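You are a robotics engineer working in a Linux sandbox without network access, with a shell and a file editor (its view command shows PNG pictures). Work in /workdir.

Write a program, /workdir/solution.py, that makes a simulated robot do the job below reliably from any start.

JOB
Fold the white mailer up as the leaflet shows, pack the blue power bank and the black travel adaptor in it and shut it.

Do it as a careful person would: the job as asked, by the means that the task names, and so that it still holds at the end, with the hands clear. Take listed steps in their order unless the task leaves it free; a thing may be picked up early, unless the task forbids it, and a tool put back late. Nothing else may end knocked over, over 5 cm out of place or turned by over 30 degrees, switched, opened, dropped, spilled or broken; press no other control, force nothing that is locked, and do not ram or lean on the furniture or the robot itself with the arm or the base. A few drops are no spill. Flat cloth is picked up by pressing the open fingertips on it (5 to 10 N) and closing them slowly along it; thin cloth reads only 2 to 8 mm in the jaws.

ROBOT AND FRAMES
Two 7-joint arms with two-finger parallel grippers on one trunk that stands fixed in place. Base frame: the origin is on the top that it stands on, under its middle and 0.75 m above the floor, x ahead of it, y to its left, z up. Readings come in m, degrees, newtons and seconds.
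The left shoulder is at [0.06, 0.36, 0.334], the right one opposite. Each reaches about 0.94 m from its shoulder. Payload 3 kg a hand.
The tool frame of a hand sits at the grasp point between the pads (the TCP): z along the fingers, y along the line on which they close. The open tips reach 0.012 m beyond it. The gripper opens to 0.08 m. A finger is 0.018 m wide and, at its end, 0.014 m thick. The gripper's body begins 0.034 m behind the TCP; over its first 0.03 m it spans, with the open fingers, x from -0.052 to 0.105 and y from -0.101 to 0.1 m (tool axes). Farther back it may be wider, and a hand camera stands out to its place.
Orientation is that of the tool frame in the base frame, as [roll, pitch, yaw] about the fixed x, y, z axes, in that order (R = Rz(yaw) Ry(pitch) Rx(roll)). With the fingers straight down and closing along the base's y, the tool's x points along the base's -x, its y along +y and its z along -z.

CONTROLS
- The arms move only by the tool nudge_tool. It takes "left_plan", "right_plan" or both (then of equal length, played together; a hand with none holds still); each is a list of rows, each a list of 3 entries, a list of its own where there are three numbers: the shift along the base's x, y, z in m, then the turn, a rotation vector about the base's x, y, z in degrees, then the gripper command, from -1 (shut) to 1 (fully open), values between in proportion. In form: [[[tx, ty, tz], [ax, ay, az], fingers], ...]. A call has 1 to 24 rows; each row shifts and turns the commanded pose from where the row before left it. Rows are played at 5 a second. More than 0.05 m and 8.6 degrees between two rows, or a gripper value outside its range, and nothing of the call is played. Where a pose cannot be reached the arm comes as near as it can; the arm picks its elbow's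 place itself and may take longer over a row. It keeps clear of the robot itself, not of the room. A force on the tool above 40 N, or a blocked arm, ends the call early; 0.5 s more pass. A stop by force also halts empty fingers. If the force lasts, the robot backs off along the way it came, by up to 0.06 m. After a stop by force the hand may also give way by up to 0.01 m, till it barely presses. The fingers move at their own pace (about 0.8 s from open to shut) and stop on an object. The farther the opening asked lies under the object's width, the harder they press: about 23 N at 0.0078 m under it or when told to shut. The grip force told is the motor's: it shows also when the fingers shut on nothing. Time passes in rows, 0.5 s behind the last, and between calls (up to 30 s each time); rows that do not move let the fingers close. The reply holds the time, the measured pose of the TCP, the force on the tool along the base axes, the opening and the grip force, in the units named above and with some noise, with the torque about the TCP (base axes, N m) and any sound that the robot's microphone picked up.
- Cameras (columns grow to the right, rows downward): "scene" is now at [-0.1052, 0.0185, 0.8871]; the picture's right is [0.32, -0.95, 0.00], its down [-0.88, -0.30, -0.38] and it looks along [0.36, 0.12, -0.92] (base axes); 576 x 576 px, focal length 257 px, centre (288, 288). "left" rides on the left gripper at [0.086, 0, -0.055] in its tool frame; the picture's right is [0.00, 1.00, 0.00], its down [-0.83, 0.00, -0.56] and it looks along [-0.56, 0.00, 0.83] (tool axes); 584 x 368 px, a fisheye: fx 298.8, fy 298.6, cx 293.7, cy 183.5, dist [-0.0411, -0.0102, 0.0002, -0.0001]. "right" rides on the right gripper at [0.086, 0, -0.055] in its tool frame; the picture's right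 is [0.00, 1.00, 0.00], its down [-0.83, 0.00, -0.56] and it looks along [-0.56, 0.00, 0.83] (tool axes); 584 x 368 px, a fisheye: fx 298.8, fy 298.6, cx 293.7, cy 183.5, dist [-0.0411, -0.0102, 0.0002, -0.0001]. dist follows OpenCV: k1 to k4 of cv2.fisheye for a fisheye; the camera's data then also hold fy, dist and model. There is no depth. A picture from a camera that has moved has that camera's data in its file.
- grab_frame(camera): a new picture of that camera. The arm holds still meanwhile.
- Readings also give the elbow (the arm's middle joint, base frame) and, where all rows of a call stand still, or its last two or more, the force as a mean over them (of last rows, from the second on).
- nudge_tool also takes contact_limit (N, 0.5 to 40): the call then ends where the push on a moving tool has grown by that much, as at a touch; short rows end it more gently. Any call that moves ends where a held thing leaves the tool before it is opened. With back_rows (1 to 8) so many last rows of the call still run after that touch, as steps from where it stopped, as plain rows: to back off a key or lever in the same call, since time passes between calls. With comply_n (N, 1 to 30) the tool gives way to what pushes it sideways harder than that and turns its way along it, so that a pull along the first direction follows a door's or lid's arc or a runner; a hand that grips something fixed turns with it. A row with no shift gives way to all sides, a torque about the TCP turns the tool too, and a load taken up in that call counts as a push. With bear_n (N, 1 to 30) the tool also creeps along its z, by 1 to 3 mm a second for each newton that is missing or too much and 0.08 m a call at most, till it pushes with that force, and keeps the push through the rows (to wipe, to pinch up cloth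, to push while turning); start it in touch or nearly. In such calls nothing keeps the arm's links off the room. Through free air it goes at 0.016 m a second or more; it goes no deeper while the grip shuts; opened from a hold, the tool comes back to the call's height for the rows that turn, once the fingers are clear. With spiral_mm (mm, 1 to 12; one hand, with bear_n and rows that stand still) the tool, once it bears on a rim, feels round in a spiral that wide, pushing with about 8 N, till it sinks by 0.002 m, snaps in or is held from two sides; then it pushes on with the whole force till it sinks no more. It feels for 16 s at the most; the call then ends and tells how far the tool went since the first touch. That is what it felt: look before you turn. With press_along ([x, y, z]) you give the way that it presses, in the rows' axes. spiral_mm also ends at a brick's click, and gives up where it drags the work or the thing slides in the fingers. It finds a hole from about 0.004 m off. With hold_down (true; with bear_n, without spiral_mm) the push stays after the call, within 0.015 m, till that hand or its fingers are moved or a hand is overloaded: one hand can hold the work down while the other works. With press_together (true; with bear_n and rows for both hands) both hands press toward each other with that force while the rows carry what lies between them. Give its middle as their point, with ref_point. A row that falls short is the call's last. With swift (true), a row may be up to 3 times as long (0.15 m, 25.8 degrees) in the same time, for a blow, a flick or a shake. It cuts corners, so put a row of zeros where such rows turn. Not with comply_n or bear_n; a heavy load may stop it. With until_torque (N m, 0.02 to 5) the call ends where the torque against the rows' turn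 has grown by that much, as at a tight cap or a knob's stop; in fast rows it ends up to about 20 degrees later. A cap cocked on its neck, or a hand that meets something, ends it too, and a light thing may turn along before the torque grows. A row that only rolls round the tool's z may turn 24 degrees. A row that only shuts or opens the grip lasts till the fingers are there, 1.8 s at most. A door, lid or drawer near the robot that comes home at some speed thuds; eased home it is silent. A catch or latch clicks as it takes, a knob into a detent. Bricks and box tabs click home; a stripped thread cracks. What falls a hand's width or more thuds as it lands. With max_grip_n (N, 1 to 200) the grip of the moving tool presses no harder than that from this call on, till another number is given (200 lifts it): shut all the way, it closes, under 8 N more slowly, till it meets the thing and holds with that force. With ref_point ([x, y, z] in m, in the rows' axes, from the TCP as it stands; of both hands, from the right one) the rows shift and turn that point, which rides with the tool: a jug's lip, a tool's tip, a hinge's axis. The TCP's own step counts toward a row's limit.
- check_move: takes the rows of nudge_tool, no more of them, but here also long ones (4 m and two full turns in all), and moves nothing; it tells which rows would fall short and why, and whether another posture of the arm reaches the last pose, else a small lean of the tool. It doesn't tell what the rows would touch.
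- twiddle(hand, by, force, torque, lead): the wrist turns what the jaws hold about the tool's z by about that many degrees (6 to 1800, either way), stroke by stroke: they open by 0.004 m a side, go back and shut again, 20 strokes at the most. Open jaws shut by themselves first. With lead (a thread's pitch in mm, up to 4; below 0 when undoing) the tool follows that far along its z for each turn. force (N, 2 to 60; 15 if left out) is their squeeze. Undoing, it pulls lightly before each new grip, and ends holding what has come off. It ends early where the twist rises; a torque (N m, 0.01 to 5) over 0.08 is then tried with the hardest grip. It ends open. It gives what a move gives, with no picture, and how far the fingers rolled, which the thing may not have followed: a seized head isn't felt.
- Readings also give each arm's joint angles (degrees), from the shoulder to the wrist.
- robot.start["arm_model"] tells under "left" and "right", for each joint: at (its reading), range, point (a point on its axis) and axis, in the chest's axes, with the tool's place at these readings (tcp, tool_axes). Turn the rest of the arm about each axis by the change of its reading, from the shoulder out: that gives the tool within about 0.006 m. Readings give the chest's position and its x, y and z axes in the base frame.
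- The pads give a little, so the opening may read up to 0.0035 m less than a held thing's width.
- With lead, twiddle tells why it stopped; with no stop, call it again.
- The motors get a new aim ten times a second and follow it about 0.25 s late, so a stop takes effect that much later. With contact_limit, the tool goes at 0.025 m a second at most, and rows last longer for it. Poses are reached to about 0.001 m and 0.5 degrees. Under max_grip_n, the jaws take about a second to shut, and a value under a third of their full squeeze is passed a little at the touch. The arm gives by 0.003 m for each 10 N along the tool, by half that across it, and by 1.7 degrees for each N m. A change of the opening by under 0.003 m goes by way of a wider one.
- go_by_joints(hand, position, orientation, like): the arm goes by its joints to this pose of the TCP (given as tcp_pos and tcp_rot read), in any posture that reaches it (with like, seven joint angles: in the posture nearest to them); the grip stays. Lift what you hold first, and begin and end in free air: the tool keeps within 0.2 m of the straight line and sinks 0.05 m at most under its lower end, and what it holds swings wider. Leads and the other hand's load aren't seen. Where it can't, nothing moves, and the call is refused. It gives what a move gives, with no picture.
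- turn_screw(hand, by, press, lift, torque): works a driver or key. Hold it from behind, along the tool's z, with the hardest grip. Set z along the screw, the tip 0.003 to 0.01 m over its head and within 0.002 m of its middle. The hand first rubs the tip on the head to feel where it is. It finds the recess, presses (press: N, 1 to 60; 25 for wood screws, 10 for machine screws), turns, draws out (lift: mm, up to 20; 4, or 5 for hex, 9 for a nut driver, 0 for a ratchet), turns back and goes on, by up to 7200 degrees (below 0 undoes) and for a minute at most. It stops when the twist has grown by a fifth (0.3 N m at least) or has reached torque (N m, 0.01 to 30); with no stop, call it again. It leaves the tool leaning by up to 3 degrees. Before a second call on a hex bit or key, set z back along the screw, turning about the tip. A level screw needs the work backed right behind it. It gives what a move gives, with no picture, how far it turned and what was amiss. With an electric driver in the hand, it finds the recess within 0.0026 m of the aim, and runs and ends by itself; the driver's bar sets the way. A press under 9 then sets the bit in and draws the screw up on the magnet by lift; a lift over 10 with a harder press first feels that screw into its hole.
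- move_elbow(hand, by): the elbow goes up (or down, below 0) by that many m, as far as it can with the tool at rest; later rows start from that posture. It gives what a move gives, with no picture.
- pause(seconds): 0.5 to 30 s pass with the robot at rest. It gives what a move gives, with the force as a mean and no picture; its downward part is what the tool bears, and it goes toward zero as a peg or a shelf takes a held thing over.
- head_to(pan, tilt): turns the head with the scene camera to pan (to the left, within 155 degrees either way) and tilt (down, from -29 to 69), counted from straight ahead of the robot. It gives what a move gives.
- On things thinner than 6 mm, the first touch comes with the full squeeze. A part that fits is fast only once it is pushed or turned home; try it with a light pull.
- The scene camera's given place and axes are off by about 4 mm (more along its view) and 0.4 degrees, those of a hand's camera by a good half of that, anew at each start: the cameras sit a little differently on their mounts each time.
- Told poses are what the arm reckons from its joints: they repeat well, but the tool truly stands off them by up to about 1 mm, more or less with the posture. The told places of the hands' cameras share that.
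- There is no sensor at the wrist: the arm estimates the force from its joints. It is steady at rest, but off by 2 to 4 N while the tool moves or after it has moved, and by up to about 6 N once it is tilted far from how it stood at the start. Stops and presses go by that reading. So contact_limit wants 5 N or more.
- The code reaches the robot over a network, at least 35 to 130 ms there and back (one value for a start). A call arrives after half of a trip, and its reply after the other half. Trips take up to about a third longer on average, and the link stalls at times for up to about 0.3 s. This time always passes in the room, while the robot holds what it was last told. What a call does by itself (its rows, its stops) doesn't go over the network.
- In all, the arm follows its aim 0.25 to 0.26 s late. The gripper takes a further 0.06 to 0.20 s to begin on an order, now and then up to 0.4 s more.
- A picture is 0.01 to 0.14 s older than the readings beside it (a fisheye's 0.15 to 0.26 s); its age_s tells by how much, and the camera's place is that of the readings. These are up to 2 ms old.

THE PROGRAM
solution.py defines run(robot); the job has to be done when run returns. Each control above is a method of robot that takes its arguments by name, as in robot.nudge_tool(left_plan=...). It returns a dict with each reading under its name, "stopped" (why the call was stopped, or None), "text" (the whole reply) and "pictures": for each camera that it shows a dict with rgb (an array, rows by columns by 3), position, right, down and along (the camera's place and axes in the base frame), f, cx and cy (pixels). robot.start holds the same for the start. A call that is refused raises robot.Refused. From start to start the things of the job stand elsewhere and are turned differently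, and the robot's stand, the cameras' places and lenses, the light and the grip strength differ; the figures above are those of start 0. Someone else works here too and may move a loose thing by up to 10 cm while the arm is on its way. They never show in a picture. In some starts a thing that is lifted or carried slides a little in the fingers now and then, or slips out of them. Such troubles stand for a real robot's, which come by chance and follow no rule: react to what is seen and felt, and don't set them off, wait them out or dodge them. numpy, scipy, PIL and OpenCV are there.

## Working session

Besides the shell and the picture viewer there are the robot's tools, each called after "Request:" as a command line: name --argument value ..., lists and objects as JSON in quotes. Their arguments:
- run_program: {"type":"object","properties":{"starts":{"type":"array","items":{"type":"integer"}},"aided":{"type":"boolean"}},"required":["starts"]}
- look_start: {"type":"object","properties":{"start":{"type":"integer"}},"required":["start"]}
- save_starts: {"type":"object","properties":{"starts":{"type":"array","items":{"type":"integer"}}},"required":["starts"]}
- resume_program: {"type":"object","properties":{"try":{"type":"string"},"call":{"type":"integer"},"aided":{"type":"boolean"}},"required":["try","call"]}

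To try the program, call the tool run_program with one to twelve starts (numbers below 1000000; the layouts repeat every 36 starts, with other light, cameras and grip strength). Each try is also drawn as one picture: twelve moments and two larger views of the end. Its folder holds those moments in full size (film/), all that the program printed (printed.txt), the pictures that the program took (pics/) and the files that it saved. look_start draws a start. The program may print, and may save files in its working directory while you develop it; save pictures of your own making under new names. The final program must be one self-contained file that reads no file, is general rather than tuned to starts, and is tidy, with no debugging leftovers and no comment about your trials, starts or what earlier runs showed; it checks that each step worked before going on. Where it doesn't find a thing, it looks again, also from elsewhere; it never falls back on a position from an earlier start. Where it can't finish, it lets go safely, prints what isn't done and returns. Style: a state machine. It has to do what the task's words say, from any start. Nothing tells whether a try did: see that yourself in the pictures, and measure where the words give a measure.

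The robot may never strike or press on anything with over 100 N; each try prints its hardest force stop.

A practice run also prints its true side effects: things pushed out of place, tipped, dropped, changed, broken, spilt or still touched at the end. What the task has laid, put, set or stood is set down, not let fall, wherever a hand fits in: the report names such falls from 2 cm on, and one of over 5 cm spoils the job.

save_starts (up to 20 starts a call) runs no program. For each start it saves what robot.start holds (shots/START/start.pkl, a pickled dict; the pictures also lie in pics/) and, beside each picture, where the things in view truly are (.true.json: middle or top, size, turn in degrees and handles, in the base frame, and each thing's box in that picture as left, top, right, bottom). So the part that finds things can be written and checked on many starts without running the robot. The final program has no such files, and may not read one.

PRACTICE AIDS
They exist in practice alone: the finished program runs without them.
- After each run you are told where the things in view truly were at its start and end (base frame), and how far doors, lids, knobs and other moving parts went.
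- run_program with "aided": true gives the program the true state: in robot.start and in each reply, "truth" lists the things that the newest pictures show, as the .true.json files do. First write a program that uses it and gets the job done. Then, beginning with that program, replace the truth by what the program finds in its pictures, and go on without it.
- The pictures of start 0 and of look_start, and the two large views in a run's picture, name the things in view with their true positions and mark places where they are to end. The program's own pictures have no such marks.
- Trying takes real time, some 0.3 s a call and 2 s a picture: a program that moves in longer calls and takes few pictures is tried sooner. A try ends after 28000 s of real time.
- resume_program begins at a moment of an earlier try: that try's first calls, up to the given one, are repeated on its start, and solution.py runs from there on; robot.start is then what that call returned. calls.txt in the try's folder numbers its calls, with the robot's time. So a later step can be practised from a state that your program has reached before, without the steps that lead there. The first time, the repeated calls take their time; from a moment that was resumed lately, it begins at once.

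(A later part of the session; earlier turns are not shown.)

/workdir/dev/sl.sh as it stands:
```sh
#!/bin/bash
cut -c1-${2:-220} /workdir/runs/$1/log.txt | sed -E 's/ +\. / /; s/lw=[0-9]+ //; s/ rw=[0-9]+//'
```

```bash
cd /workdir; dev/sl.sh 081_start89 200 | sed -n '12,200p' | sed -E 's/L=-[0-9]+ //; s/T=59 //; s/rbe=90 rfe=90 //'
```

```text
[472] t=871 | l [326,167,199] F[0,-2,-2] g0 | box 297,65,-88 B=68 F=80 lbe=74 lfe=76 rbe=88 rfe=85 ri=39 ro=50 rt=58
== right_side [472] t=871
[479] SHAPE3 0.88 err 0.5,0.2,-0.0  t=878 | box 297,65,-88 B=68 F=80 lbe=74 lfe=76 rbe=88 rfe=85 ri=39 ro=50 rt=58
[484] t=886 | l [298,168,94] F[0,-3,2] g44 | box 297,65,-88 B=68 F=80 lbe=74 lfe=76 rbe=88 rfe=85 ri=39
[485] t=888 | l [298,167,85] F[-3,0,7] g44 | box 297,65,-88 tilt(1, 0.002) B=69 F=80 lbe=75 lfe=76 rbe=88 rfe=85 ri=39
[486] t=889 | l [297,168,83] F[-4,0,7] g35 | box 299,64,-87 B=73 F=80 lbe=72 lfe=76 rbe=88 rfe=85 ri=39
[487] t=890 | l [296,168,81] F[0,-1,8] g28 | box 299,64,-87 B=77 F=80 lbe=71 lfe=77 rbe=88 rfe=85 ri=39
[488] t=891 | l [296,168,79] F[1,1,11] g18 | box 299,64,-87 B=81 F=81 lbe=71 lfe=78 rbe=88 rfe=85 ri=39
[489] t=892 | l [296,168,77] F[2,4,13] g11 | box 299,64,-87 B=84 F=84 lbe=71 lfe=79 rbe=88 rfe=85 ri=39
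[490] t=894 | l [296,168,74] F[0,2,14] g4 | box 299,64,-87 B=87 F=86 lbe=71 lfe=78 rbe=88 rfe=85 ri=39
[491] t=895 | l [296,168,73] F[0,2,10] g0 | box 299,64,-87 B=89 F=88 lbe=72 lfe=77 rbe=88 rfe=85 ri=39
[491]   gather_ears t=895 | box 299,64,-87 B=89 F=88 lbe=72 lfe=77 rbe=88 rfe=85 ri=39
[495] SHAPE2 0.86 err 1.0,0.3,0.2  t=898 | box 299,64,-87 B=89 F=88 lbe=73 lfe=77 rbe=88 rfe=85 ri=39 ro=50 rt=58
[497] t=902 | l [296,168,72] F[0,0,14] g0 | r [312,-77,105] F[-1,0,-2] g70 | box 299,64,-87 B=89 lbe=72 lfe=77 rbe=88 rfe=85 ri=39 ro=50 rt=58
[498] t=904 | l [296,168,72] F[-1,1,14] g0 | r [310,-57,70] F[-4,-6,13] g70 | box 299,64,-87 B=89 lbe=72 lfe=77 rbe=93 rfe=93 ri=46 ro=52 rt=70
[499] t=905 | l [296,168,72] F[-1,1,14] g0 | r [310,-43,76] F[-1,1,-1] g70 | box 299,64,-87 B=89 lbe=72 lfe=77 rbe=88 rfe=86 ri=44 ro=57 rt=68
[500] t=907 | l [296,168,72] F[-2,1,13] g0 | r [309,-38,80] F[0,2,-2] g63 | box 299,64,-87 B=89 lbe=72 lfe=77 rbe=88 rfe=87 ri=42 ro=61 rt=65
[501] t=909 | l [296,168,72] F[-1,1,13] g0 | r [309,-33,83] F[-2,0,-4] g56 | box 299,64,-87 B=89 lbe=72 lfe=77 rbe=88 rfe=88 ri=40 ro=69 rt=61
[502] t=910 | l [296,168,72] F[-1,2,13] g0 | r [309,-26,84] F[0,0,-2] g50 | box 299,64,-87 B=89 F=88 lbe=72 lfe=77 rbe=89 rfe=88 ri=39 ro=78 rt=59
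[503] t=911 | l [296,168,72] F[0,1,12] g0 | r [307,-7,76] F[0,0,-1] g48 | box 299,64,-87 B=89 F=88 lbe=72 lfe=77 ri=43 ro=89 rt=68
[503]   catch_side t=911 | box 299,64,-87 B=89 F=88 lbe=72 lfe=77 ri=43 ro=89 rt=68
[504] t=914 | l [296,168,72] F[-1,1,12] g0 | r [308,-7,46] F[-1,0,0] g48 | box 299,64,-87 B=89 F=88 lbe=72 lfe=77 ri=54 ro=89 rt=85
[505] t=915 | l [296,168,72] F[-1,1,12] g0 | r [308,-10,46] F[-1,1,-1] g40 | box 299,64,-87 B=89 F=88 lbe=72 lfe=77 ri=56 ro=89 rt=89
[506] t=916 | l [296,168,72] F[-1,1,11] g0 | r [308,-15,46] F[-1,1,0] g32 | box 299,64,-87 B=89 F=88 lbe=72 lfe=77 ri=60 ro=89 rt=92
[507] t=918 | l [296,168,72] F[0,1,12] g0 | r [308,-18,45] F[0,1,1] g24 | box 299,64,-87 B=89 F=88 lbe=72 lfe=77 ri=63 ro=89 rt=98
[508] t=919 | l [296,168,72] F[-1,-1,11] g0 | r [308,-19,46] F[0,3,-1] g22 | box 299,64,-87 B=89 F=88 lbe=72 lfe=77 ri=66 ro=89 rt=97
[509] t=921 | l [296,168,72] F[0,-1,11] g0 | r [308,-21,49] F[0,2,-1] g20 | box 299,63,-87 tilt(1, 0.003) B=89 F=88 lbe=71 lfe=76 ri=74 ro=89 rt=90
[510] t=922 | l [296,168,72] F[-1,-1,11] g0 | r [308,-23,51] F[0,0,-1] g18 | box 299,61,-87 tilt(1, 0.004) B=90 F=89 lbe=70 lfe=75 ri=83 ro=89 rt=84
[511] t=924 | l [296,168,72] F[-2,0,11] g0 | r [308,-25,52] F[1,3,-2] g17 | box 299,60,-87 tilt(2, 0.004) B=90 F=89 lbe=69 lfe=75 lo=2 ri=89 ro=89 rt=80
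[512] rock -0 gap 16.7 grip 13 t=925 | r [308,-25,52] F[0,3,-2] g17 | box 299,60,-87 tilt(2, 0.004) B=90 F=89 lbe=69 lfe=75 lo=2 ri=89 ro=89 rt=80
[513] rock 3 gap 14.8 grip 14 t=926 | r [308,-26,52] F[-1,-3,-1] g15 | box 299,60,-87 tilt(2, 0.004) B=90 F=89 lbe=69 lfe=74 lo=2 ri=96 ro=89 rt=76
[514] rock 6 gap 13.4 grip 14 t=928 | r [309,-27,52] F[0,-5,-2] g13 | box 299,61,-87 tilt(1, 0.004) B=90 F=89 lbe=69 lfe=74 ri=101 ro=90 rt=72
[515] rock 8 gap 13.2 grip 13 t=929 | r [308,-27,51] F[0,-3,-3] g13 | box 299,61,-87 tilt(1, 0.003) B=90 F=89 lbe=69 lfe=74 ri=106 ro=90 rt=70
[516] rock 4 gap 12.0 grip 14 t=930 | r [309,-26,52] F[0,-5,-1] g12 | box 299,61,-87 tilt(1, 0.004) B=90 F=89 lbe=69 lfe=75 ri=106 ro=90 rt=70
[517] rock -0 gap 10.6 grip 13 t=932 | r [309,-26,52] F[1,-3,0] g11 | box 299,61,-87 tilt(1, 0.004) B=90 F=89 lbe=70 lfe=75 lo=2 ri=108 ro=90 rt=69
[518] rock -3 gap 10.4 grip 12 t=933 | r [309,-26,53] F[-1,-6,1] g10 | box 299,61,-87 tilt(2, 0.004) B=90 F=89 lbe=70 lfe=75 lo=2 ri=109 ro=90 rt=69
[519] rock -6 gap 10.5 grip 13 t=934 | r [309,-26,53] F[0,-3,2] g10 | box 299,61,-87 tilt(2, 0.004) B=90 F=89 lbe=70 lfe=75 lo=2 ri=110 ro=90 rt=69
[520] rock -8 gap 10.5 grip 12 t=936 | r [309,-25,53] F[1,-4,1] g10 | box 299,62,-87 tilt(2, 0.005) B=90 F=89 lbe=70 lfe=76 lo=2 ri=110 ro=90 rt=70
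[521] rock -10 gap 11.1 grip 14 t=937 | r [309,-25,53] F[1,-4,2] g11 | box 299,62,-87 tilt(2, 0.005) B=90 F=89 lbe=70 lfe=76 lo=2 ri=107 ro=90 rt=73
[523] rock -0 gap 14.8 grip 0 t=940 | r [308,-25,53] F[0,0,0] g15 | box 299,62,-87 tilt(1, 0.003) B=90 F=89 lbe=70 lfe=76 lo=2 ri=101 ro=90 rt=78
[524] rock -0 gap 9.4 grip 15 t=941 | r [308,-26,52] F[1,-5,0] g9 | box 299,62,-87 tilt(1, 0.003) B=90 F=89 lbe=70 lfe=76 ri=101 ro=90 rt=79
   [525] nudge_tool  heard: click, click
[525] rock -3 gap 9.5 grip 15 t=942 | r [309,-26,53] F[0,-3,0] g10 | box 299,62,-87 tilt(1, 0.004) B=90 F=89 lbe=70 lfe=76 ri=101 ro=90 rt=80
[527] rock -0 gap 13.9 grip 1 t=945 | r [309,-25,52] F[-1,-1,-1] g14 | box 299,62,-87 tilt(1, 0.003) B=90 F=89 lbe=70 lfe=76 ri=100 ro=90 rt=80
[529] t=948 | l [296,168,72] F[1,1,10] g0 | r [308,-25,201] F[0,0,-3] g30 | box 299,62,-87 tilt(1, 0.002) B=90 F=89 lbe=69 lfe=75 ri=100 ro=90 rt=80
[529]   squeeze_side t=948 | box 299,62,-87 tilt(1, 0.002) B=90 F=89 lbe=69 lfe=75 ri=100 ro=90 rt=80
== right_side [530] t=949
[537] SHAPE3 0.87 err -0.5,-0.1,-0.2  t=957 | box 299,62,-86 B=90 F=89 lbe=70 lfe=75 ri=100 ro=90 rt=80
== left_side [537] t=957
[545]   take_front t=968 | box 300,62,-87 B=90 F=89 lbe=70 lfe=75 ri=100 ro=90 rt=80
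[551] SHAPE2 0.85 err 0.8,-0.1,0.2  t=976 | box 335,-77,-83 B=90 F=90 lbe=70 lfe=75 ri=100 ro=90 rt=80
[552] t=979 | l [302,183,16] F[0,0,-1] g0 | r [283,-153,68] F[1,-2,9] g3 | box 335,-77,-83 B=90 F=90 lbe=70 lfe=75 rbe=90 ri=100 ro=90 rt=80
[553] t=981 | l [302,183,12] F[-2,1,9] g0 | r [283,-153,68] F[0,0,9] g3 | box 335,-77,-83 B=90 F=90 lbe=70 lfe=75 rbe=90 ri=100 ro=90 rt=80
[554] t=982 | l [302,183,13] F[-2,1,-1] g0 | r [283,-153,68] F[-1,-1,10] g3 | box 335,-77,-83 B=90 F=90 lbe=70 lfe=75 rbe=90 ri=100 ro=90 rt=80
   [555] nudge_tool stopped in row 10 (left hand): the force on the tool changed by as much as was asked; the commanded pose now l 
[557] t=988 | l [304,174,14] F[0,6,0] g0 | r [282,-154,68] F[0,-2,5] g3 | box 335,-78,-83 B=90 F=90 lbe=70 lfe=75 rbe=90 ri=100 ro=90 rt=80
[558] t=989 | l [304,173,26] F[0,6,1] g0 | r [282,-154,68] F[0,-3,7] g3 | box 335,-78,-83 B=90 F=90 lbe=70 lfe=75 li=2 lo=3 lt=3 rbe=90 ri=100 ro=90 rt=80
[559] t=992 | l [307,171,21] F[2,6,0] g0 | r [282,-155,68] F[0,-6,8] g3 | box 335,-79,-84 B=90 F=90 lbe=70 lfe=75 li=6 lt=6 rbe=90 ri=100 ro=90 rt=80
[560] t=998 | l [319,71,143] F[0,-2,-2] g0 | r [282,-153,68] F[0,-2,5] g3 | box 335,-77,-83 B=88 F=89 lbe=71 lfe=75 li=-2 lt=5 rbe=90 ri=100 ro=90 rt=80
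[562] t=1003 | l [306,172,194] F[1,-1,1] g0 | r [282,-153,68] F[1,0,5] g3 | box 335,-77,-83 B=88 F=90 lbe=71 lfe=75 li=-2 lt=5 rbe=90 ri=100 ro=90 rt=80
[562]   lift_side t=1003 | box 335,-77,-83 B=88 F=90 lbe=71 lfe=75 li=-2 lt=5 rbe=90 ri=100 ro=90 rt=80
[566] SHAPE2 0.88 err 0.3,-0.0,0.1 lbe+5 t=1005 | box 335,-76,-83 B=88 F=90 lbe=71 lfe=75 li=-2 lt=5 ri=100 ro=90 rt=80
[567] t=1008 | l [303,183,16] F[-1,0,-1] g0 | r [282,-154,68] F[1,-2,6] g3 | box 335,-77,-83 B=88 F=90 lbe=71 lfe=75 li=-2 lt=5 rbe=90 ri=100 ro=90 rt=80
[568] t=1010 | l [302,183,12] F[-1,1,10] g0 | r [282,-153,68] F[2,1,4] g3 | box 335,-77,-83 B=88 F=90 lbe=71 lfe=75 li=-2 lt=5 rbe=90 ri=100 ro=90 rt=80
[569] t=1011 | l [302,183,14] F[2,0,-1] g0 | r [282,-153,68] F[2,0,2] g3 | box 335,-77,-83 B=88 F=90 lbe=71 lfe=75 li=-2 lt=5 rbe=90 ri=100 ro=90 rt=80
   [570] nudge_tool stopped in row 11 (left hand): the force on the tool changed by as much as was asked; the commanded pose now l 
[572] t=1016 | l [304,174,13] F[1,6,-1] g0 | r [282,-154,68] F[-2,-4,8] g3 | box 334,-77,-83 B=88 F=90 lbe=71 lfe=75 lt=5 rbe=90 ri=100 ro=90 rt=80
[573] t=1018 | l [304,172,26] F[-1,4,0] g0 | r [282,-154,68] F[0,-6,6] g3 | box 334,-77,-83 B=88 F=90 lbe=71 lfe=75 li=2 lt=11 rbe=90 ri=100 ro=90 rt=80
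[574] t=1021 | l [306,172,20] F[2,8,2] g0 | r [282,-155,68] F[0,-7,6] g3 | box 334,-78,-83 B=88 F=90 lbe=71 lfe=75 li=2 lt=10 rbe=90 ri=100 ro=90 rt=80
[575] t=1026 | l [318,71,142] F[1,-1,1] g0 | r [282,-153,67] F[0,0,5] g3 | box 335,-77,-83 B=88 F=90 lbe=71 lfe=76 li=-2 lt=6 rbe=90 ri=100 ro=90 rt=80
[577] t=1031 | l [305,172,194] F[0,-1,-2] g0 | r [282,-153,67] F[0,0,5] g3 | box 335,-77,-83 B=88 F=90 lbe=71 lfe=76 li=-2 lt=6 rbe=90 ri=100 ro=90 rt=80
[577]   lift_side t=1031 | box 335,-77,-83 B=88 F=90 lbe=71 lfe=76 li=-2 lt=6 rbe=90 ri=100 ro=90 rt=80
[581] SHAPE2 0.90 err 0.6,0.1,-0.0 lbe+5 t=1033 | box 335,-77,-83 B=88 F=90 lbe=71 lfe=76 li=-2 lt=6 ri=100 ro=90 rt=80
[582] t=1036 | l [303,184,16] F[0,-2,0] g0 | r [282,-153,67] F[1,0,7] g3 | box 335,-77,-83 B=88 F=90 lbe=71 lfe=76 li=-2 lt=6 rbe=90 ri=100 ro=90 rt=80
[583] t=1038 | l [303,183,13] F[-2,1,10] g0 | r [282,-153,67] F[1,0,5] g3 | box 335,-76,-83 B=88 F=90 lbe=71 lfe=76 li=-2 lt=6 rbe=90 ri=100 ro=90 rt=80
[584] t=1039 | l [303,184,13] F[0,0,1] g0 | r [282,-153,67] F[-2,1,8] g3 | box 335,-76,-83 B=88 F=90 lbe=71 lfe=76 li=-2 lt=6 rbe=90 ri=100 ro=90 rt=80
   [585] nudge_tool stopped in row 10 (left hand): the force on the tool changed by as much as was asked; the commanded pose now l 
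[587] t=1044 | l [304,174,14] F[0,4,0] g0 | r [282,-154,67] F[2,-2,5] g3 | box 335,-77,-83 B=88 F=90 lbe=71 lfe=76 lt=6 rbe=90 ri=100 ro=90 rt=80
[588] t=1046 | l [304,172,25] F[1,1,1] g0 | r [282,-154,67] F[0,-2,6] g3 | box 334,-77,-83 B=88 F=90 lbe=71 lfe=76 li=2 lt=12 rbe=90 ri=100 ro=90 rt=80
[589] t=1050 | l [307,171,21] F[1,6,0] g0 | r [282,-154,67] F[0,-6,7] g3 | box 334,-78,-83 B=88 F=90 lbe=71 lfe=76 li=2 lt=12 rbe=90 ri=100 ro=90 rt=80
[590] t=1055 | l [319,71,143] F[1,-1,0] g0 | r [281,-154,67] F[1,-2,4] g3 | box 335,-77,-83 B=88 F=90 lbe=71 lfe=76 li=-2 lt=6 rbe=90 ri=100 ro=90 rt=80
[592] t=1060 | l [306,171,193] F[-1,-1,-2] g0 | r [281,-154,67] F[0,-1,5] g3 | box 335,-77,-83 B=88 F=90 lbe=71 lfe=76 li=-2 lt=6 rbe=90 ri=100 ro=90 rt=80
[592]   lift_side t=1060 | box 335,-77,-83 B=88 F=90 lbe=71 lfe=76 li=-2 lt=6 rbe=90 ri=100 ro=90 rt=80
[596] SHAPE2 0.89 err 0.5,0.2,-0.0 lbe+5 t=1062 | box 334,-77,-83 B=88 F=90 lbe=71 lfe=76 li=-2 lt=6 ri=100 ro=90 rt=80
[597] t=1065 | l [302,183,15] F[1,0,0] g0 | r [281,-154,67] F[0,-2,7] g3 | box 334,-77,-83 B=88 F=90 lbe=71 lfe=76 li=-2 lt=6 rbe=90 ri=100 ro=90 rt=80
[598] t=1067 | l [302,183,12] F[-1,1,10] g0 | r [282,-154,67] F[3,0,4] g3 | box 334,-77,-83 B=88 F=90 lbe=71 lfe=76 li=-2 lt=6 rbe=90 ri=100 ro=90 rt=80
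[599] t=1068 | l [302,183,13] F[0,0,-1] g0 | r [282,-154,67] F[2,1,3] g3 | box 334,-77,-83 B=88 F=90 lbe=71 lfe=76 li=-2 lt=6 rbe=90 ri=100 ro=90 rt=80
   [600] nudge_tool stopped in row 11 (left hand): the force on the tool changed by as much as was asked; the commanded pose now l 
[602] t=1073 | l [303,173,14] F[1,6,1] g0 | r [282,-155,67] F[1,-5,4] g3 | box 334,-79,-83 B=88 F=90 lbe=71 lfe=76 lt=6 rbe=90 ri=100 ro=90 rt=80
[603] t=1074 | l [303,171,26] F[-1,4,1] g0 | r [282,-155,67] F[0,-5,2] g3 | box 334,-78,-83 B=88 F=90 lbe=71 lfe=76 li=2 lt=12 rbe=90 ri=100 ro=90 rt=80
[604] t=1078 | l [306,170,21] F[-2,7,2] g0 | r [282,-155,67] F[1,-4,3] g3 | box 334,-79,-83 B=88 F=90 lbe=71 lfe=76 li=2 lt=11 rbe=90 ri=99 ro=90 rt=80
[605] t=1084 | l [318,70,143] F[-2,-1,1] g0 | r [282,-154,67] F[2,-2,3] g3 | box 335,-77,-83 B=87 F=89 lbe=71 lfe=77 li=-2 lt=6 rbe=90 ri=99 ro=90 rt=80
[607] t=1089 | l [305,170,194] F[-1,0,-2] g0 | r [282,-154,67] F[1,1,2] g3 | box 334,-77,-83 B=87 F=89 lbe=71 lfe=77 li=-2 lt=6 rbe=90 ri=99 ro=90 rt=80
[607]   lift_side t=1089 | box 334,-77,-83 B=87 F=89 lbe=71 lfe=77 li=-2 lt=6 rbe=90 ri=99 ro=90 rt=80
[611]   drop_front t=1096 | box 280,-1,-90 B=87 F=90 lbe=71 lfe=77 rbe=90 ri=99 ro=90 rt=80
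== left_side [611] t=1096
[618] SHAPE3 0.85 err 0.4,-0.1,-0.1  t=1102 | box 280,-1,-90 B=87 F=90 lbe=71 lfe=77 li=-2 lt=6 ri=99 ro=90 rt=80
[626]   take_front t=1112 | box 281,-1,-90 B=87 F=90 lbe=71 lfe=77 ri=99 ro=90 rt=80
[632] SHAPE2 0.86 err 1.3,0.4,0.2  t=1119 | box 334,-78,-83 B=87 F=90 lbe=71 lfe=77 li=-2 lt=6 ri=99 ro=90 rt=80
[633] t=1122 | l [303,182,16] F[0,-1,1] g0 | r [282,-154,68] F[0,-2,8] g3 | box 334,-78,-83 B=87 F=90 lbe=71 lfe=77 li=-2 lt=6 rbe=90 ri=99 ro=90 rt=80
[634] t=1124 | l [303,182,12] F[-3,1,11] g0 | r [282,-154,68] F[-1,-2,10] g3 | box 334,-78,-83 B=87 F=90 lbe=71 lfe=77 li=-2 lt=6 rbe=90 ri=99 ro=90 rt=80
[635] t=1125 | l [303,182,13] F[0,-2,1] g0 | r [282,-154,68] F[1,-1,7] g3 | box 334,-78,-83 B=87 F=90 lbe=71 lfe=77 li=-2 lt=6 rbe=90 ri=99 ro=90 rt=80
   [636] nudge_tool stopped in row 11 (left hand): the force on the tool changed by as much as was asked; the commanded pose now l 
[638] t=1130 | l [304,173,13] F[1,5,2] g0 | r [282,-155,68] F[0,-3,6] g3 | box 334,-79,-83 B=87 F=90 lbe=71 lfe=77 li=-2 lt=6 rbe=90 ri=99 ro=90 rt=80
[639] t=1132 | l [303,171,24] F[1,3,1] g0 | r [282,-155,68] F[0,-5,4] g3 | box 334,-79,-83 B=87 F=90 lbe=71 lfe=77 li=2 lt=12 rbe=90 ri=99 ro=90 rt=80
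[640] t=1135 | l [306,170,20] F[1,7,2] g0 | r [282,-155,68] F[0,-7,10] g3 | box 334,-80,-83 B=87 F=90 lbe=71 lfe=77 li=2 lt=12 rbe=90 ri=99 ro=90 rt=80
[641] t=1141 | l [318,70,142] F[0,1,0] g0 | r [282,-154,68] F[-1,-1,7] g3 | box 335,-78,-83 B=87 F=90 lbe=71 lfe=77 li=-2 lt=7 rbe=90 ri=99 ro=90 rt=80
[643] t=1146 | l [305,170,192] F[0,0,-1] g0 | r [282,-154,68] F[0,0,4] g3 | box 335,-78,-83 B=87 F=90 lbe=71 lfe=77 li=-2 lt=7 rbe=90 ri=99 ro=90 rt=80
[643]   lift_side t=1146 | box 335,-78,-83 B=87 F=90 lbe=71 lfe=77 li=-2 lt=7 rbe=90 ri=99 ro=90 rt=80
[647] SHAPE2 0.91 err 0.5,-0.0,0.3  t=1148 | box 335,-78,-83 B=87 F=90 lbe=71 lfe=77 li=-2 lt=7 ri=99 ro=90 rt=80
[648] t=1150 | l [302,181,16] F[1,-2,-1] g0 | r [282,-154,68] F[-2,-2,9] g3 | box 335,-78,-83 B=87 F=90 lbe=71 lfe=77 li=-2 lt=7 rbe=90 ri=99 ro=90 rt=80
[649] t=1153 | l [302,181,12] F[0,3,9] g0 | r [282,-154,68] F[2,-2,7] g3 | box 334,-78,-83 B=87 F=90 lbe=71 lfe=77 li=-2 lt=7 rbe=90 ri=99 ro=90 rt=80
[650] t=1154 | l [302,181,14] F[1,0,0] g0 | r [282,-154,67] F[1,-1,7] g3 | box 334,-78,-83 B=87 F=90 lbe=71 lfe=77 li=-2 lt=7 rbe=90 ri=99 ro=90 rt=80
   [651] nudge_tool stopped in row 12 (left hand): the force on the tool changed by as much as was asked; the commanded pose now l 
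[653] t=1159 | l [303,172,13] F[-2,8,1] g0 | r [282,-155,67] F[-2,-5,7] g3 | box 334,-79,-83 B=87 F=90 lbe=71 lfe=77 li=-2 lt=7 rbe=90 ri=99 ro=90 rt=80
[654] t=1160 | l [303,171,26] F[-1,2,-2] g0 | r [282,-155,67] F[0,-4,6] g3 | box 334,-79,-83 B=87 F=90 lbe=71 lfe=77 li=2 lt=13 rbe=90 ri=99 ro=90 rt=80
[655] t=1164 | l [305,170,21] F[1,9,2] g0 | r [282,-155,67] F[0,-7,6] g3 | box 334,-79,-83 B=87 F=90 lbe=71 lfe=77 li=2 lt=12 rbe=90 ri=99 ro=90 rt=80
[656] t=1169 | l [318,69,142] F[0,0,-1] g0 | r [282,-154,67] F[1,-2,6] g3 | box 335,-77,-83 B=87 F=90 lbe=71 lfe=78 li=-2 lt=7 rbe=90 ri=99 ro=90 rt=80
[658] t=1174 | l [305,169,192] F[0,-1,0] g0 | r [282,-153,67] F[1,-1,5] g3 | box 335,-77,-83 B=87 F=90 lbe=71 lfe=78 li=-2 lt=7 rbe=90 ri=99 ro=90 rt=80
[658]   lift_side t=1174 | box 335,-77,-83 B=87 F=90 lbe=71 lfe=78 li=-2 lt=7 rbe=90 ri=99 ro=90 rt=80
[662] SHAPE2 0.92 err 0.4,0.4,0.3 lbe+5 t=1176 | box 335,-77,-83 B=87 F=90 lbe=71 lfe=78 li=-2 lt=7 ri=99 ro=90 rt=80
[663] t=1179 | l [301,182,16] F[1,-1,-1] g0 | r [282,-154,67] F[0,0,3] g3 | box 334,-77,-83 B=87 F=90 lbe=71 lfe=78 li=-2 lt=7 rbe=90 ri=99 ro=90 rt=80
[664] t=1181 | l [302,182,13] F[-1,2,10] g0 | r [282,-154,67] F[1,-2,7] g3 | box 334,-77,-83 B=87 F=90 lbe=71 lfe=78 li=-2 lt=7 rbe=90 ri=99 ro=90 rt=80
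[665] t=1182 | l [302,182,14] F[-1,-1,0] g0 | r [282,-154,67] F[1,-2,7] g3 | box 334,-77,-83 B=87 F=90 lbe=71 lfe=78 li=-2 lt=7 rbe=90 ri=99 ro=90 rt=80
   [666] nudge_tool stopped in row 12 (left hand): the force on the tool changed by as much as was asked; the commanded pose now l 
[668] t=1188 | l [302,172,13] F[0,6,0] g0 | r [281,-154,67] F[-1,-3,4] g3 | box 334,-78,-83 B=87 F=90 lbe=71 lfe=78 lt=8 rbe=90 ri=99 ro=90 rt=80
[669] t=1189 | l [302,170,26] F[2,4,0] g0 | r [281,-154,67] F[0,-4,5] g3 | box 334,-78,-83 B=87 F=90 lbe=71 lfe=78 li=2 lt=14 rbe=90 ri=99 ro=90 rt=80
[670] t=1193 | l [304,170,21] F[0,8,2] g0 | r [281,-155,67] F[0,-6,4] g3 | box 334,-79,-83 B=87 F=90 lbe=71 lfe=78 li=2 lt=13 rbe=90 ri=99 ro=90 rt=80
[671] t=1198 | l [317,69,143] F[0,0,0] g0 | r [282,-154,67] F[1,0,2] g3 | box 334,-77,-83 B=87 F=90 lbe=71 lfe=79 li=-2 lt=8 rbe=90 ri=99 ro=90 rt=80
[673] t=1203 | l [304,169,193] F[0,0,-1] g0 | r [282,-153,67] F[2,1,2] g3 | box 334,-77,-83 B=87 F=90 lbe=71 lfe=79 li=-2 lt=8 rbe=90 ri=99 ro=90 rt=80
[673]   lift_side t=1203 | box 334,-77,-83 B=87 F=90 lbe=71 lfe=79 li=-2 lt=8 rbe=90 ri=99 ro=90 rt=80
[677] SHAPE2 0.91 err 0.5,0.0,0.1 lbe+5 t=1205 | box 334,-77,-83 B=87 F=90 lbe=71 lfe=79 li=-2 lt=8 ri=99 ro=90 rt=80
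[678] t=1208 | l [299,182,16] F[0,-1,0] g0 | r [281,-153,66] F[0,0,4] g3 | box 334,-77,-83 B=87 F=90 lbe=71 lfe=79 li=-2 lt=8 rbe=90 ri=99 ro=90 rt=80
[679] t=1210 | l [300,182,13] F[-4,0,9] g0 | r [281,-153,66] F[0,1,4] g3 | box 334,-77,-83 B=87 F=90 lbe=71 lfe=79 li=-2 lt=8 rbe=90 ri=99 ro=90 rt=80
[680] t=1211 | l [300,182,13] F[-2,-1,-1] g0 | r [281,-153,66] F[0,1,4] g3 | box 334,-77,-83 B=87 F=90 lbe=71 lfe=79 li=-2 lt=8 rbe=90 ri=99 ro=90 rt=80
   [681] nudge_tool stopped in row 12 (left hand): the force on the tool changed by as much as was asked; the commanded pose now l 
[683] t=1217 | l [301,172,14] F[-1,7,1] g0 | r [282,-155,66] F[1,-5,3] g3 | box 334,-78,-83 B=87 F=90 lbe=71 lfe=79 lt=8 rbe=90 ri=99 ro=90 rt=80
[684] t=1218 | l [301,170,26] F[1,6,1] g0 | r [282,-154,66] F[0,-5,3] g3 | box 334,-78,-83 B=87 F=90 lbe=71 lfe=79 li=2 lt=14 rbe=90 ri=99 ro=90 rt=80
[685] t=1222 | l [304,169,21] F[1,8,1] g0 | r [282,-155,66] F[0,-5,2] g3 | box 334,-79,-83 B=87 F=90 lbe=71 lfe=79 li=3 lt=14 rbe=90 ri=99 ro=90 rt=80
[686] t=1227 | l [316,68,143] F[-2,-1,-1] g0 | r [282,-153,66] F[1,0,4] g3 | box 335,-77,-83 B=86 F=90 lbe=72 lfe=80 lo=2 lt=8 rbe=90 ri=99 ro=90 rt=80
[688] t=1232 | l [303,170,193] F[-2,0,0] g0 | r [282,-153,66] F[1,0,5] g3 | box 335,-77,-83 B=86 F=90 lbe=72 lfe=80 lo=2 lt=8 rbe=90 ri=99 ro=90 rt=80
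[688]   lift_side t=1232 | box 335,-77,-83 B=86 F=90 lbe=72 lfe=80 lo=2 lt=8 rbe=90 ri=99 ro=90 rt=80
[692]   drop_front t=1240 | box 280,-1,-90 B=86 F=90 lbe=72 lfe=80 lo=2 rbe=90 ri=99 ro=90 rt=80
== left_side [692] t=1240
[699] SHAPE3 0.85 err 1.0,-0.3,0.0  t=1246 | box 280,-1,-90 B=86 F=90 lbe=72 lfe=80 lo=2 lt=8 ri=99 ro=90 rt=80
[707]   take_front t=1256 | box 281,-1,-90 B=86 F=90 lbe=72 lfe=80 lo=2 lt=8 rbe=90 ri=99 ro=90 rt=80
[713] SHAPE2 0.89 err 1.1,0.3,0.3 lw-5 t=1263 | box 334,-77,-83 B=86 F=90 lbe=72 lfe=80 lo=2 lt=8 ri=99 ro=90 rt=80
[714] t=1266 | l [300,183,15] F[0,0,1] g0 | r [282,-154,68] F[1,0,11] g3 | box 334,-77,-83 B=86 F=90 lbe=72 lfe=80 lo=2 lt=8 rbe=90 ri=99 ro=90 rt=80
[715] t=1268 | l [301,183,13] F[-2,2,10] g0 | r [282,-154,68] F[0,-1,11] g3 | box 334,-77,-83 B=86 F=90 lbe=72 lfe=80 lo=2 lt=8 rbe=90 ri=99 ro=90 rt=80
[716] t=1269 | l [301,183,13] F[0,2,1] g0 | r [282,-154,68] F[-1,0,9] g3 | box 334,-77,-83 B=86 F=90 lbe=72 lfe=80 lo=2 lt=8 rbe=90 ri=99 ro=90 rt=80
   [717] nudge_tool stopped in row 13 (left hand): the force on the tool changed by as much as was asked; the commanded pose now l 
[719] t=1274 | l [302,172,14] F[0,5,0] g0 | r [282,-154,68] F[-1,-3,6] g3 | box 334,-78,-83 B=86 F=90 lbe=72 lfe=80 lt=11 rbe=90 ri=99 ro=90 rt=80
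[720] t=1276 | l [302,170,26] F[0,1,0] g0 | r [282,-154,68] F[0,-4,6] g3 | box 334,-78,-83 B=86 F=90 lbe=72 lfe=80 li=3 lo=2 lt=15 rbe=90 ri=99 ro=90 rt=80
[721] t=1280 | l [305,168,22] F[0,5,1] g0 | r [282,-155,68] F[0,-7,10] g3 | box 334,-78,-83 B=86 F=90 lbe=72 lfe=80 li=4 lt=18 rbe=90 ri=99 ro=90 rt=80
[722] t=1285 | l [317,69,143] F[-1,-1,0] g0 | r [282,-153,68] F[0,-1,9] g3 | box 335,-77,-83 B=86 F=90 lbe=72 lfe=80 lo=2 lt=8 rbe=90 ri=99 ro=90 rt=80
[724] t=1290 | l [303,170,193] F[0,0,0] g0 | r [282,-153,68] F[0,-1,10] g3 | box 335,-77,-83 B=86 F=90 lbe=72 lfe=80 lo=2 lt=8 rbe=90 ri=99 ro=90 rt=80
[724]   lift_side t=1290 | box 335,-77,-83 B=86 F=90 lbe=72 lfe=80 lo=2 lt=8 rbe=90 ri=99 ro=90 rt=80
[728] SHAPE2 0.91 err 0.9,0.2,0.3 lw-5 t=1292 | box 335,-77,-83 B=86 F=90 lbe=72 lfe=80 lo=2 lt=8 ri=99 ro=90 rt=80
[729] t=1295 | l [304,183,16] F[1,0,0] g0 | r [283,-153,68] F[-1,-1,9] g3 | box 335,-77,-83 B=86 F=90 lbe=72 lfe=80 lo=2 lt=8 rbe=90 ri=99 ro=90 rt=80
[730] t=1297 | l [303,183,12] F[-2,1,9] g0 | r [283,-153,68] F[0,-1,9] g3 | box 335,-77,-83 B=86 F=90 lbe=72 lfe=80 lo=2 lt=8 rbe=90 ri=99 ro=90 rt=80
[731] t=1298 | l [304,184,13] F[-2,0,0] g0 | r [283,-153,68] F[0,-1,9] g3 | box 335,-77,-83 B=86 F=90 lbe=72 lfe=80 lo=2 lt=8 rbe=90 ri=99 ro=90 rt=80
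   [732] nudge_tool stopped in row 12 (left hand): the force on the tool changed by as much as was asked; the commanded pose now l 
[734] t=1304 | l [304,173,14] F[-1,5,1] g0 | r [282,-154,68] F[0,-2,5] g3 | box 335,-78,-83 B=86 F=90 lbe=72 lfe=80 lt=12 rbe=90 ri=99 ro=90 rt=80
[735] t=1305 | l [304,171,26] F[1,2,2] g0 | r [282,-154,68] F[0,-1,5] g3 | box 334,-78,-83 B=86 F=90 lbe=72 lfe=80 lo=4 lt=13 rbe=90 ri=99 ro=90 rt=80
[736] t=1309 | l [307,169,21] F[-1,1,1] g0 | r [282,-155,67] F[0,-2,6] g3 | box 335,-79,-84 B=86 F=90 lbe=72 lfe=80 li=3 lo=2 lt=16 rbe=90 ri=99 ro=90 rt=80
[737] t=1314 | l [319,70,143] F[0,1,-2] g0 | r [282,-154,67] F[1,-1,5] g3 | box 335,-78,-83 B=84 F=89 lbe=73 lfe=82 lo=5 lt=9 rbe=90 ri=99 ro=90 rt=80
[739] t=1319 | l [306,171,193] F[0,-1,-2] g0 | r [282,-154,67] F[2,-1,5] g3 | box 335,-77,-83 B=84 F=90 lbe=73 lfe=82 lo=5 lt=9 rbe=90 ri=99 ro=90 rt=80
[739]   lift_side t=1319 | box 335,-77,-83 B=84 F=90 lbe=73 lfe=82 lo=5 lt=9 rbe=90 ri=99 ro=90 rt=80
[743] SHAPE2 0.91 err 0.6,0.4,0.0 T-7 t=1321 | box 335,-77,-83 B=84 F=90 lbe=73 lfe=82 lo=5 lt=9 ri=99 ro=90 rt=80
[744] t=1324 | l [303,182,16] F[0,0,0] g0 | r [282,-154,67] F[2,-1,7] g3 | box 335,-77,-83 B=84 F=90 lbe=73 lfe=82 lo=5 lt=9 rbe=90 ri=99 ro=90 rt=80
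[745] t=1326 | l [302,182,12] F[-2,-1,10] g0 | r [282,-154,67] F[0,-1,7] g3 | box 335,-77,-83 B=84 F=90 lbe=73 lfe=82 lo=5 lt=9 rbe=90 ri=99 ro=90 rt=80
[746] t=1327 | l [302,182,13] F[0,-1,1] g0 | r [282,-154,67] F[1,0,7] g3 | box 335,-77,-83 B=84 F=90 lbe=73 lfe=82 lo=5 lt=9 rbe=90 ri=99 ro=90 rt=80
   [747] nudge_tool stopped in row 14 (left hand): the force on the tool changed by as much as was asked; the commanded pose now l 
[749] t=1333 | l [304,172,13] F[0,9,2] g0 | r [282,-155,67] F[0,-8,7] g3 | box 334,-78,-83 B=84 F=90 lbe=73 lfe=82 li=3 lt=16 rbe=90 ri=99 ro=90 rt=80
[750] t=1334 | l [304,169,26] F[0,1,1] g0 | r [282,-154,67] F[0,-6,6] g3 | box 334,-78,-83 B=84 F=90 lbe=73 lfe=82 li=4 lo=3 lt=18 rbe=90 ri=99 ro=90 rt=80
[751] t=1338 | l [306,168,20] F[0,7,3] g0 | r [282,-155,67] F[0,-6,6] g3 | box 335,-79,-84 B=84 F=90 lbe=73 lfe=82 li=7 lt=22 rbe=90 ri=99 ro=90 rt=80
[752] t=1343 | l [319,67,142] F[0,0,1] g0 | r [282,-153,67] F[2,-1,3] g3 | box 335,-77,-83 B=84 F=90 lbe=82 lfe=87 li=10 lo=53 lt=30 rbe=90 ri=99 ro=90 rt=80
[754] t=1348 | l [305,168,193] F[1,-1,-1] g0 | r [282,-153,67] F[1,0,4] g3 | box 335,-77,-83 B=84 F=90 lbe=83 lfe=85 lo=24 lt=12 rbe=90 ri=99 ro=90 rt=80
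[754]   lift_side t=1348 | box 335,-77,-83 B=84 F=90 lbe=83 lfe=85 lo=24 lt=12 rbe=90 ri=99 ro=90 rt=80
[758] SHAPE2 0.91 err 0.7,0.3,0.1 T-7 lbe-7 t=1350 | box 335,-77,-83 B=84 F=90 lbe=83 lfe=85 lo=24 lt=12 ri=99 ro=90 rt=80
[767]   roll_side t=1370 | box 334,-78,-83 B=84 F=90 lbe=90 lfe=90 li=18 lo=90 lt=90 rbe=90 ri=99 ro=90 rt=80
[768] t=1372 | l [331,-4,45] F[1,0,2] g49 | r [282,-154,66] F[1,0,4] g3 | box 334,-78,-83 B=85 F=90 lbe=90 lfe=90 li=46 lo=90 lt=92 rbe=90 ri=99 ro=90 rt=80
[769] t=1373 | l [331,-1,46] F[0,-1,0] g40 | r [282,-153,66] F[0,-1,5] g3 | box 334,-77,-83 B=85 F=90 lbe=90 lfe=90 li=52 lo=90 lt=93 rbe=90 ri=99 ro=90 rt=80
[770] t=1375 | l [330,3,46] F[-2,-1,0] g32 | r [282,-153,66] F[1,0,5] g3 | box 334,-77,-83 B=85 F=90 lbe=90 lfe=90 li=59 lo=89 lt=93 rbe=90 ri=99 ro=90 rt=80
[771] t=1377 | l [329,7,45] F[-1,-2,0] g25 | r [281,-153,66] F[0,1,6] g3 | box 334,-77,-83 B=85 F=90 lbe=90 lfe=90 li=68 lo=89 lt=94 rbe=90 ri=99 ro=90 rt=80
[772] t=1378 | l [330,8,46] F[-2,-3,0] g22 | r [282,-153,66] F[1,3,3] g3 | box 334,-76,-83 B=85 F=90 lbe=90 lfe=90 li=70 lo=89 lt=93 rbe=90 ri=99 ro=90 rt=80
[773] t=1379 | l [330,10,48] F[0,-3,-2] g20 | r [282,-152,67] F[1,4,3] g3 | box 334,-75,-83 tilt(1, 0.003) B=85 F=90 lbe=89 lfe=90 li=78 lo=89 lt=88 rbe=90 ri=99 ro=90 rt=80
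[774] t=1381 | l [329,12,50] F[0,-4,-2] g15 | r [281,-153,67] F[-1,1,4] g3 | box 334,-75,-83 tilt(1, 0.003) B=85 F=90 lbe=90 lfe=90 li=95 lo=89 lt=76 rbe=90 ri=99 ro=90 rt=80
[775] t=1382 | l [329,13,51] F[-2,-4,-2] g12 | r [282,-153,67] F[0,1,4] g3 | box 334,-76,-83 tilt(1, 0.003) B=85 F=90 lbe=90 lfe=90 li=106 lo=90 lt=70 rbe=90 ri=99 ro=90 rt=80
```

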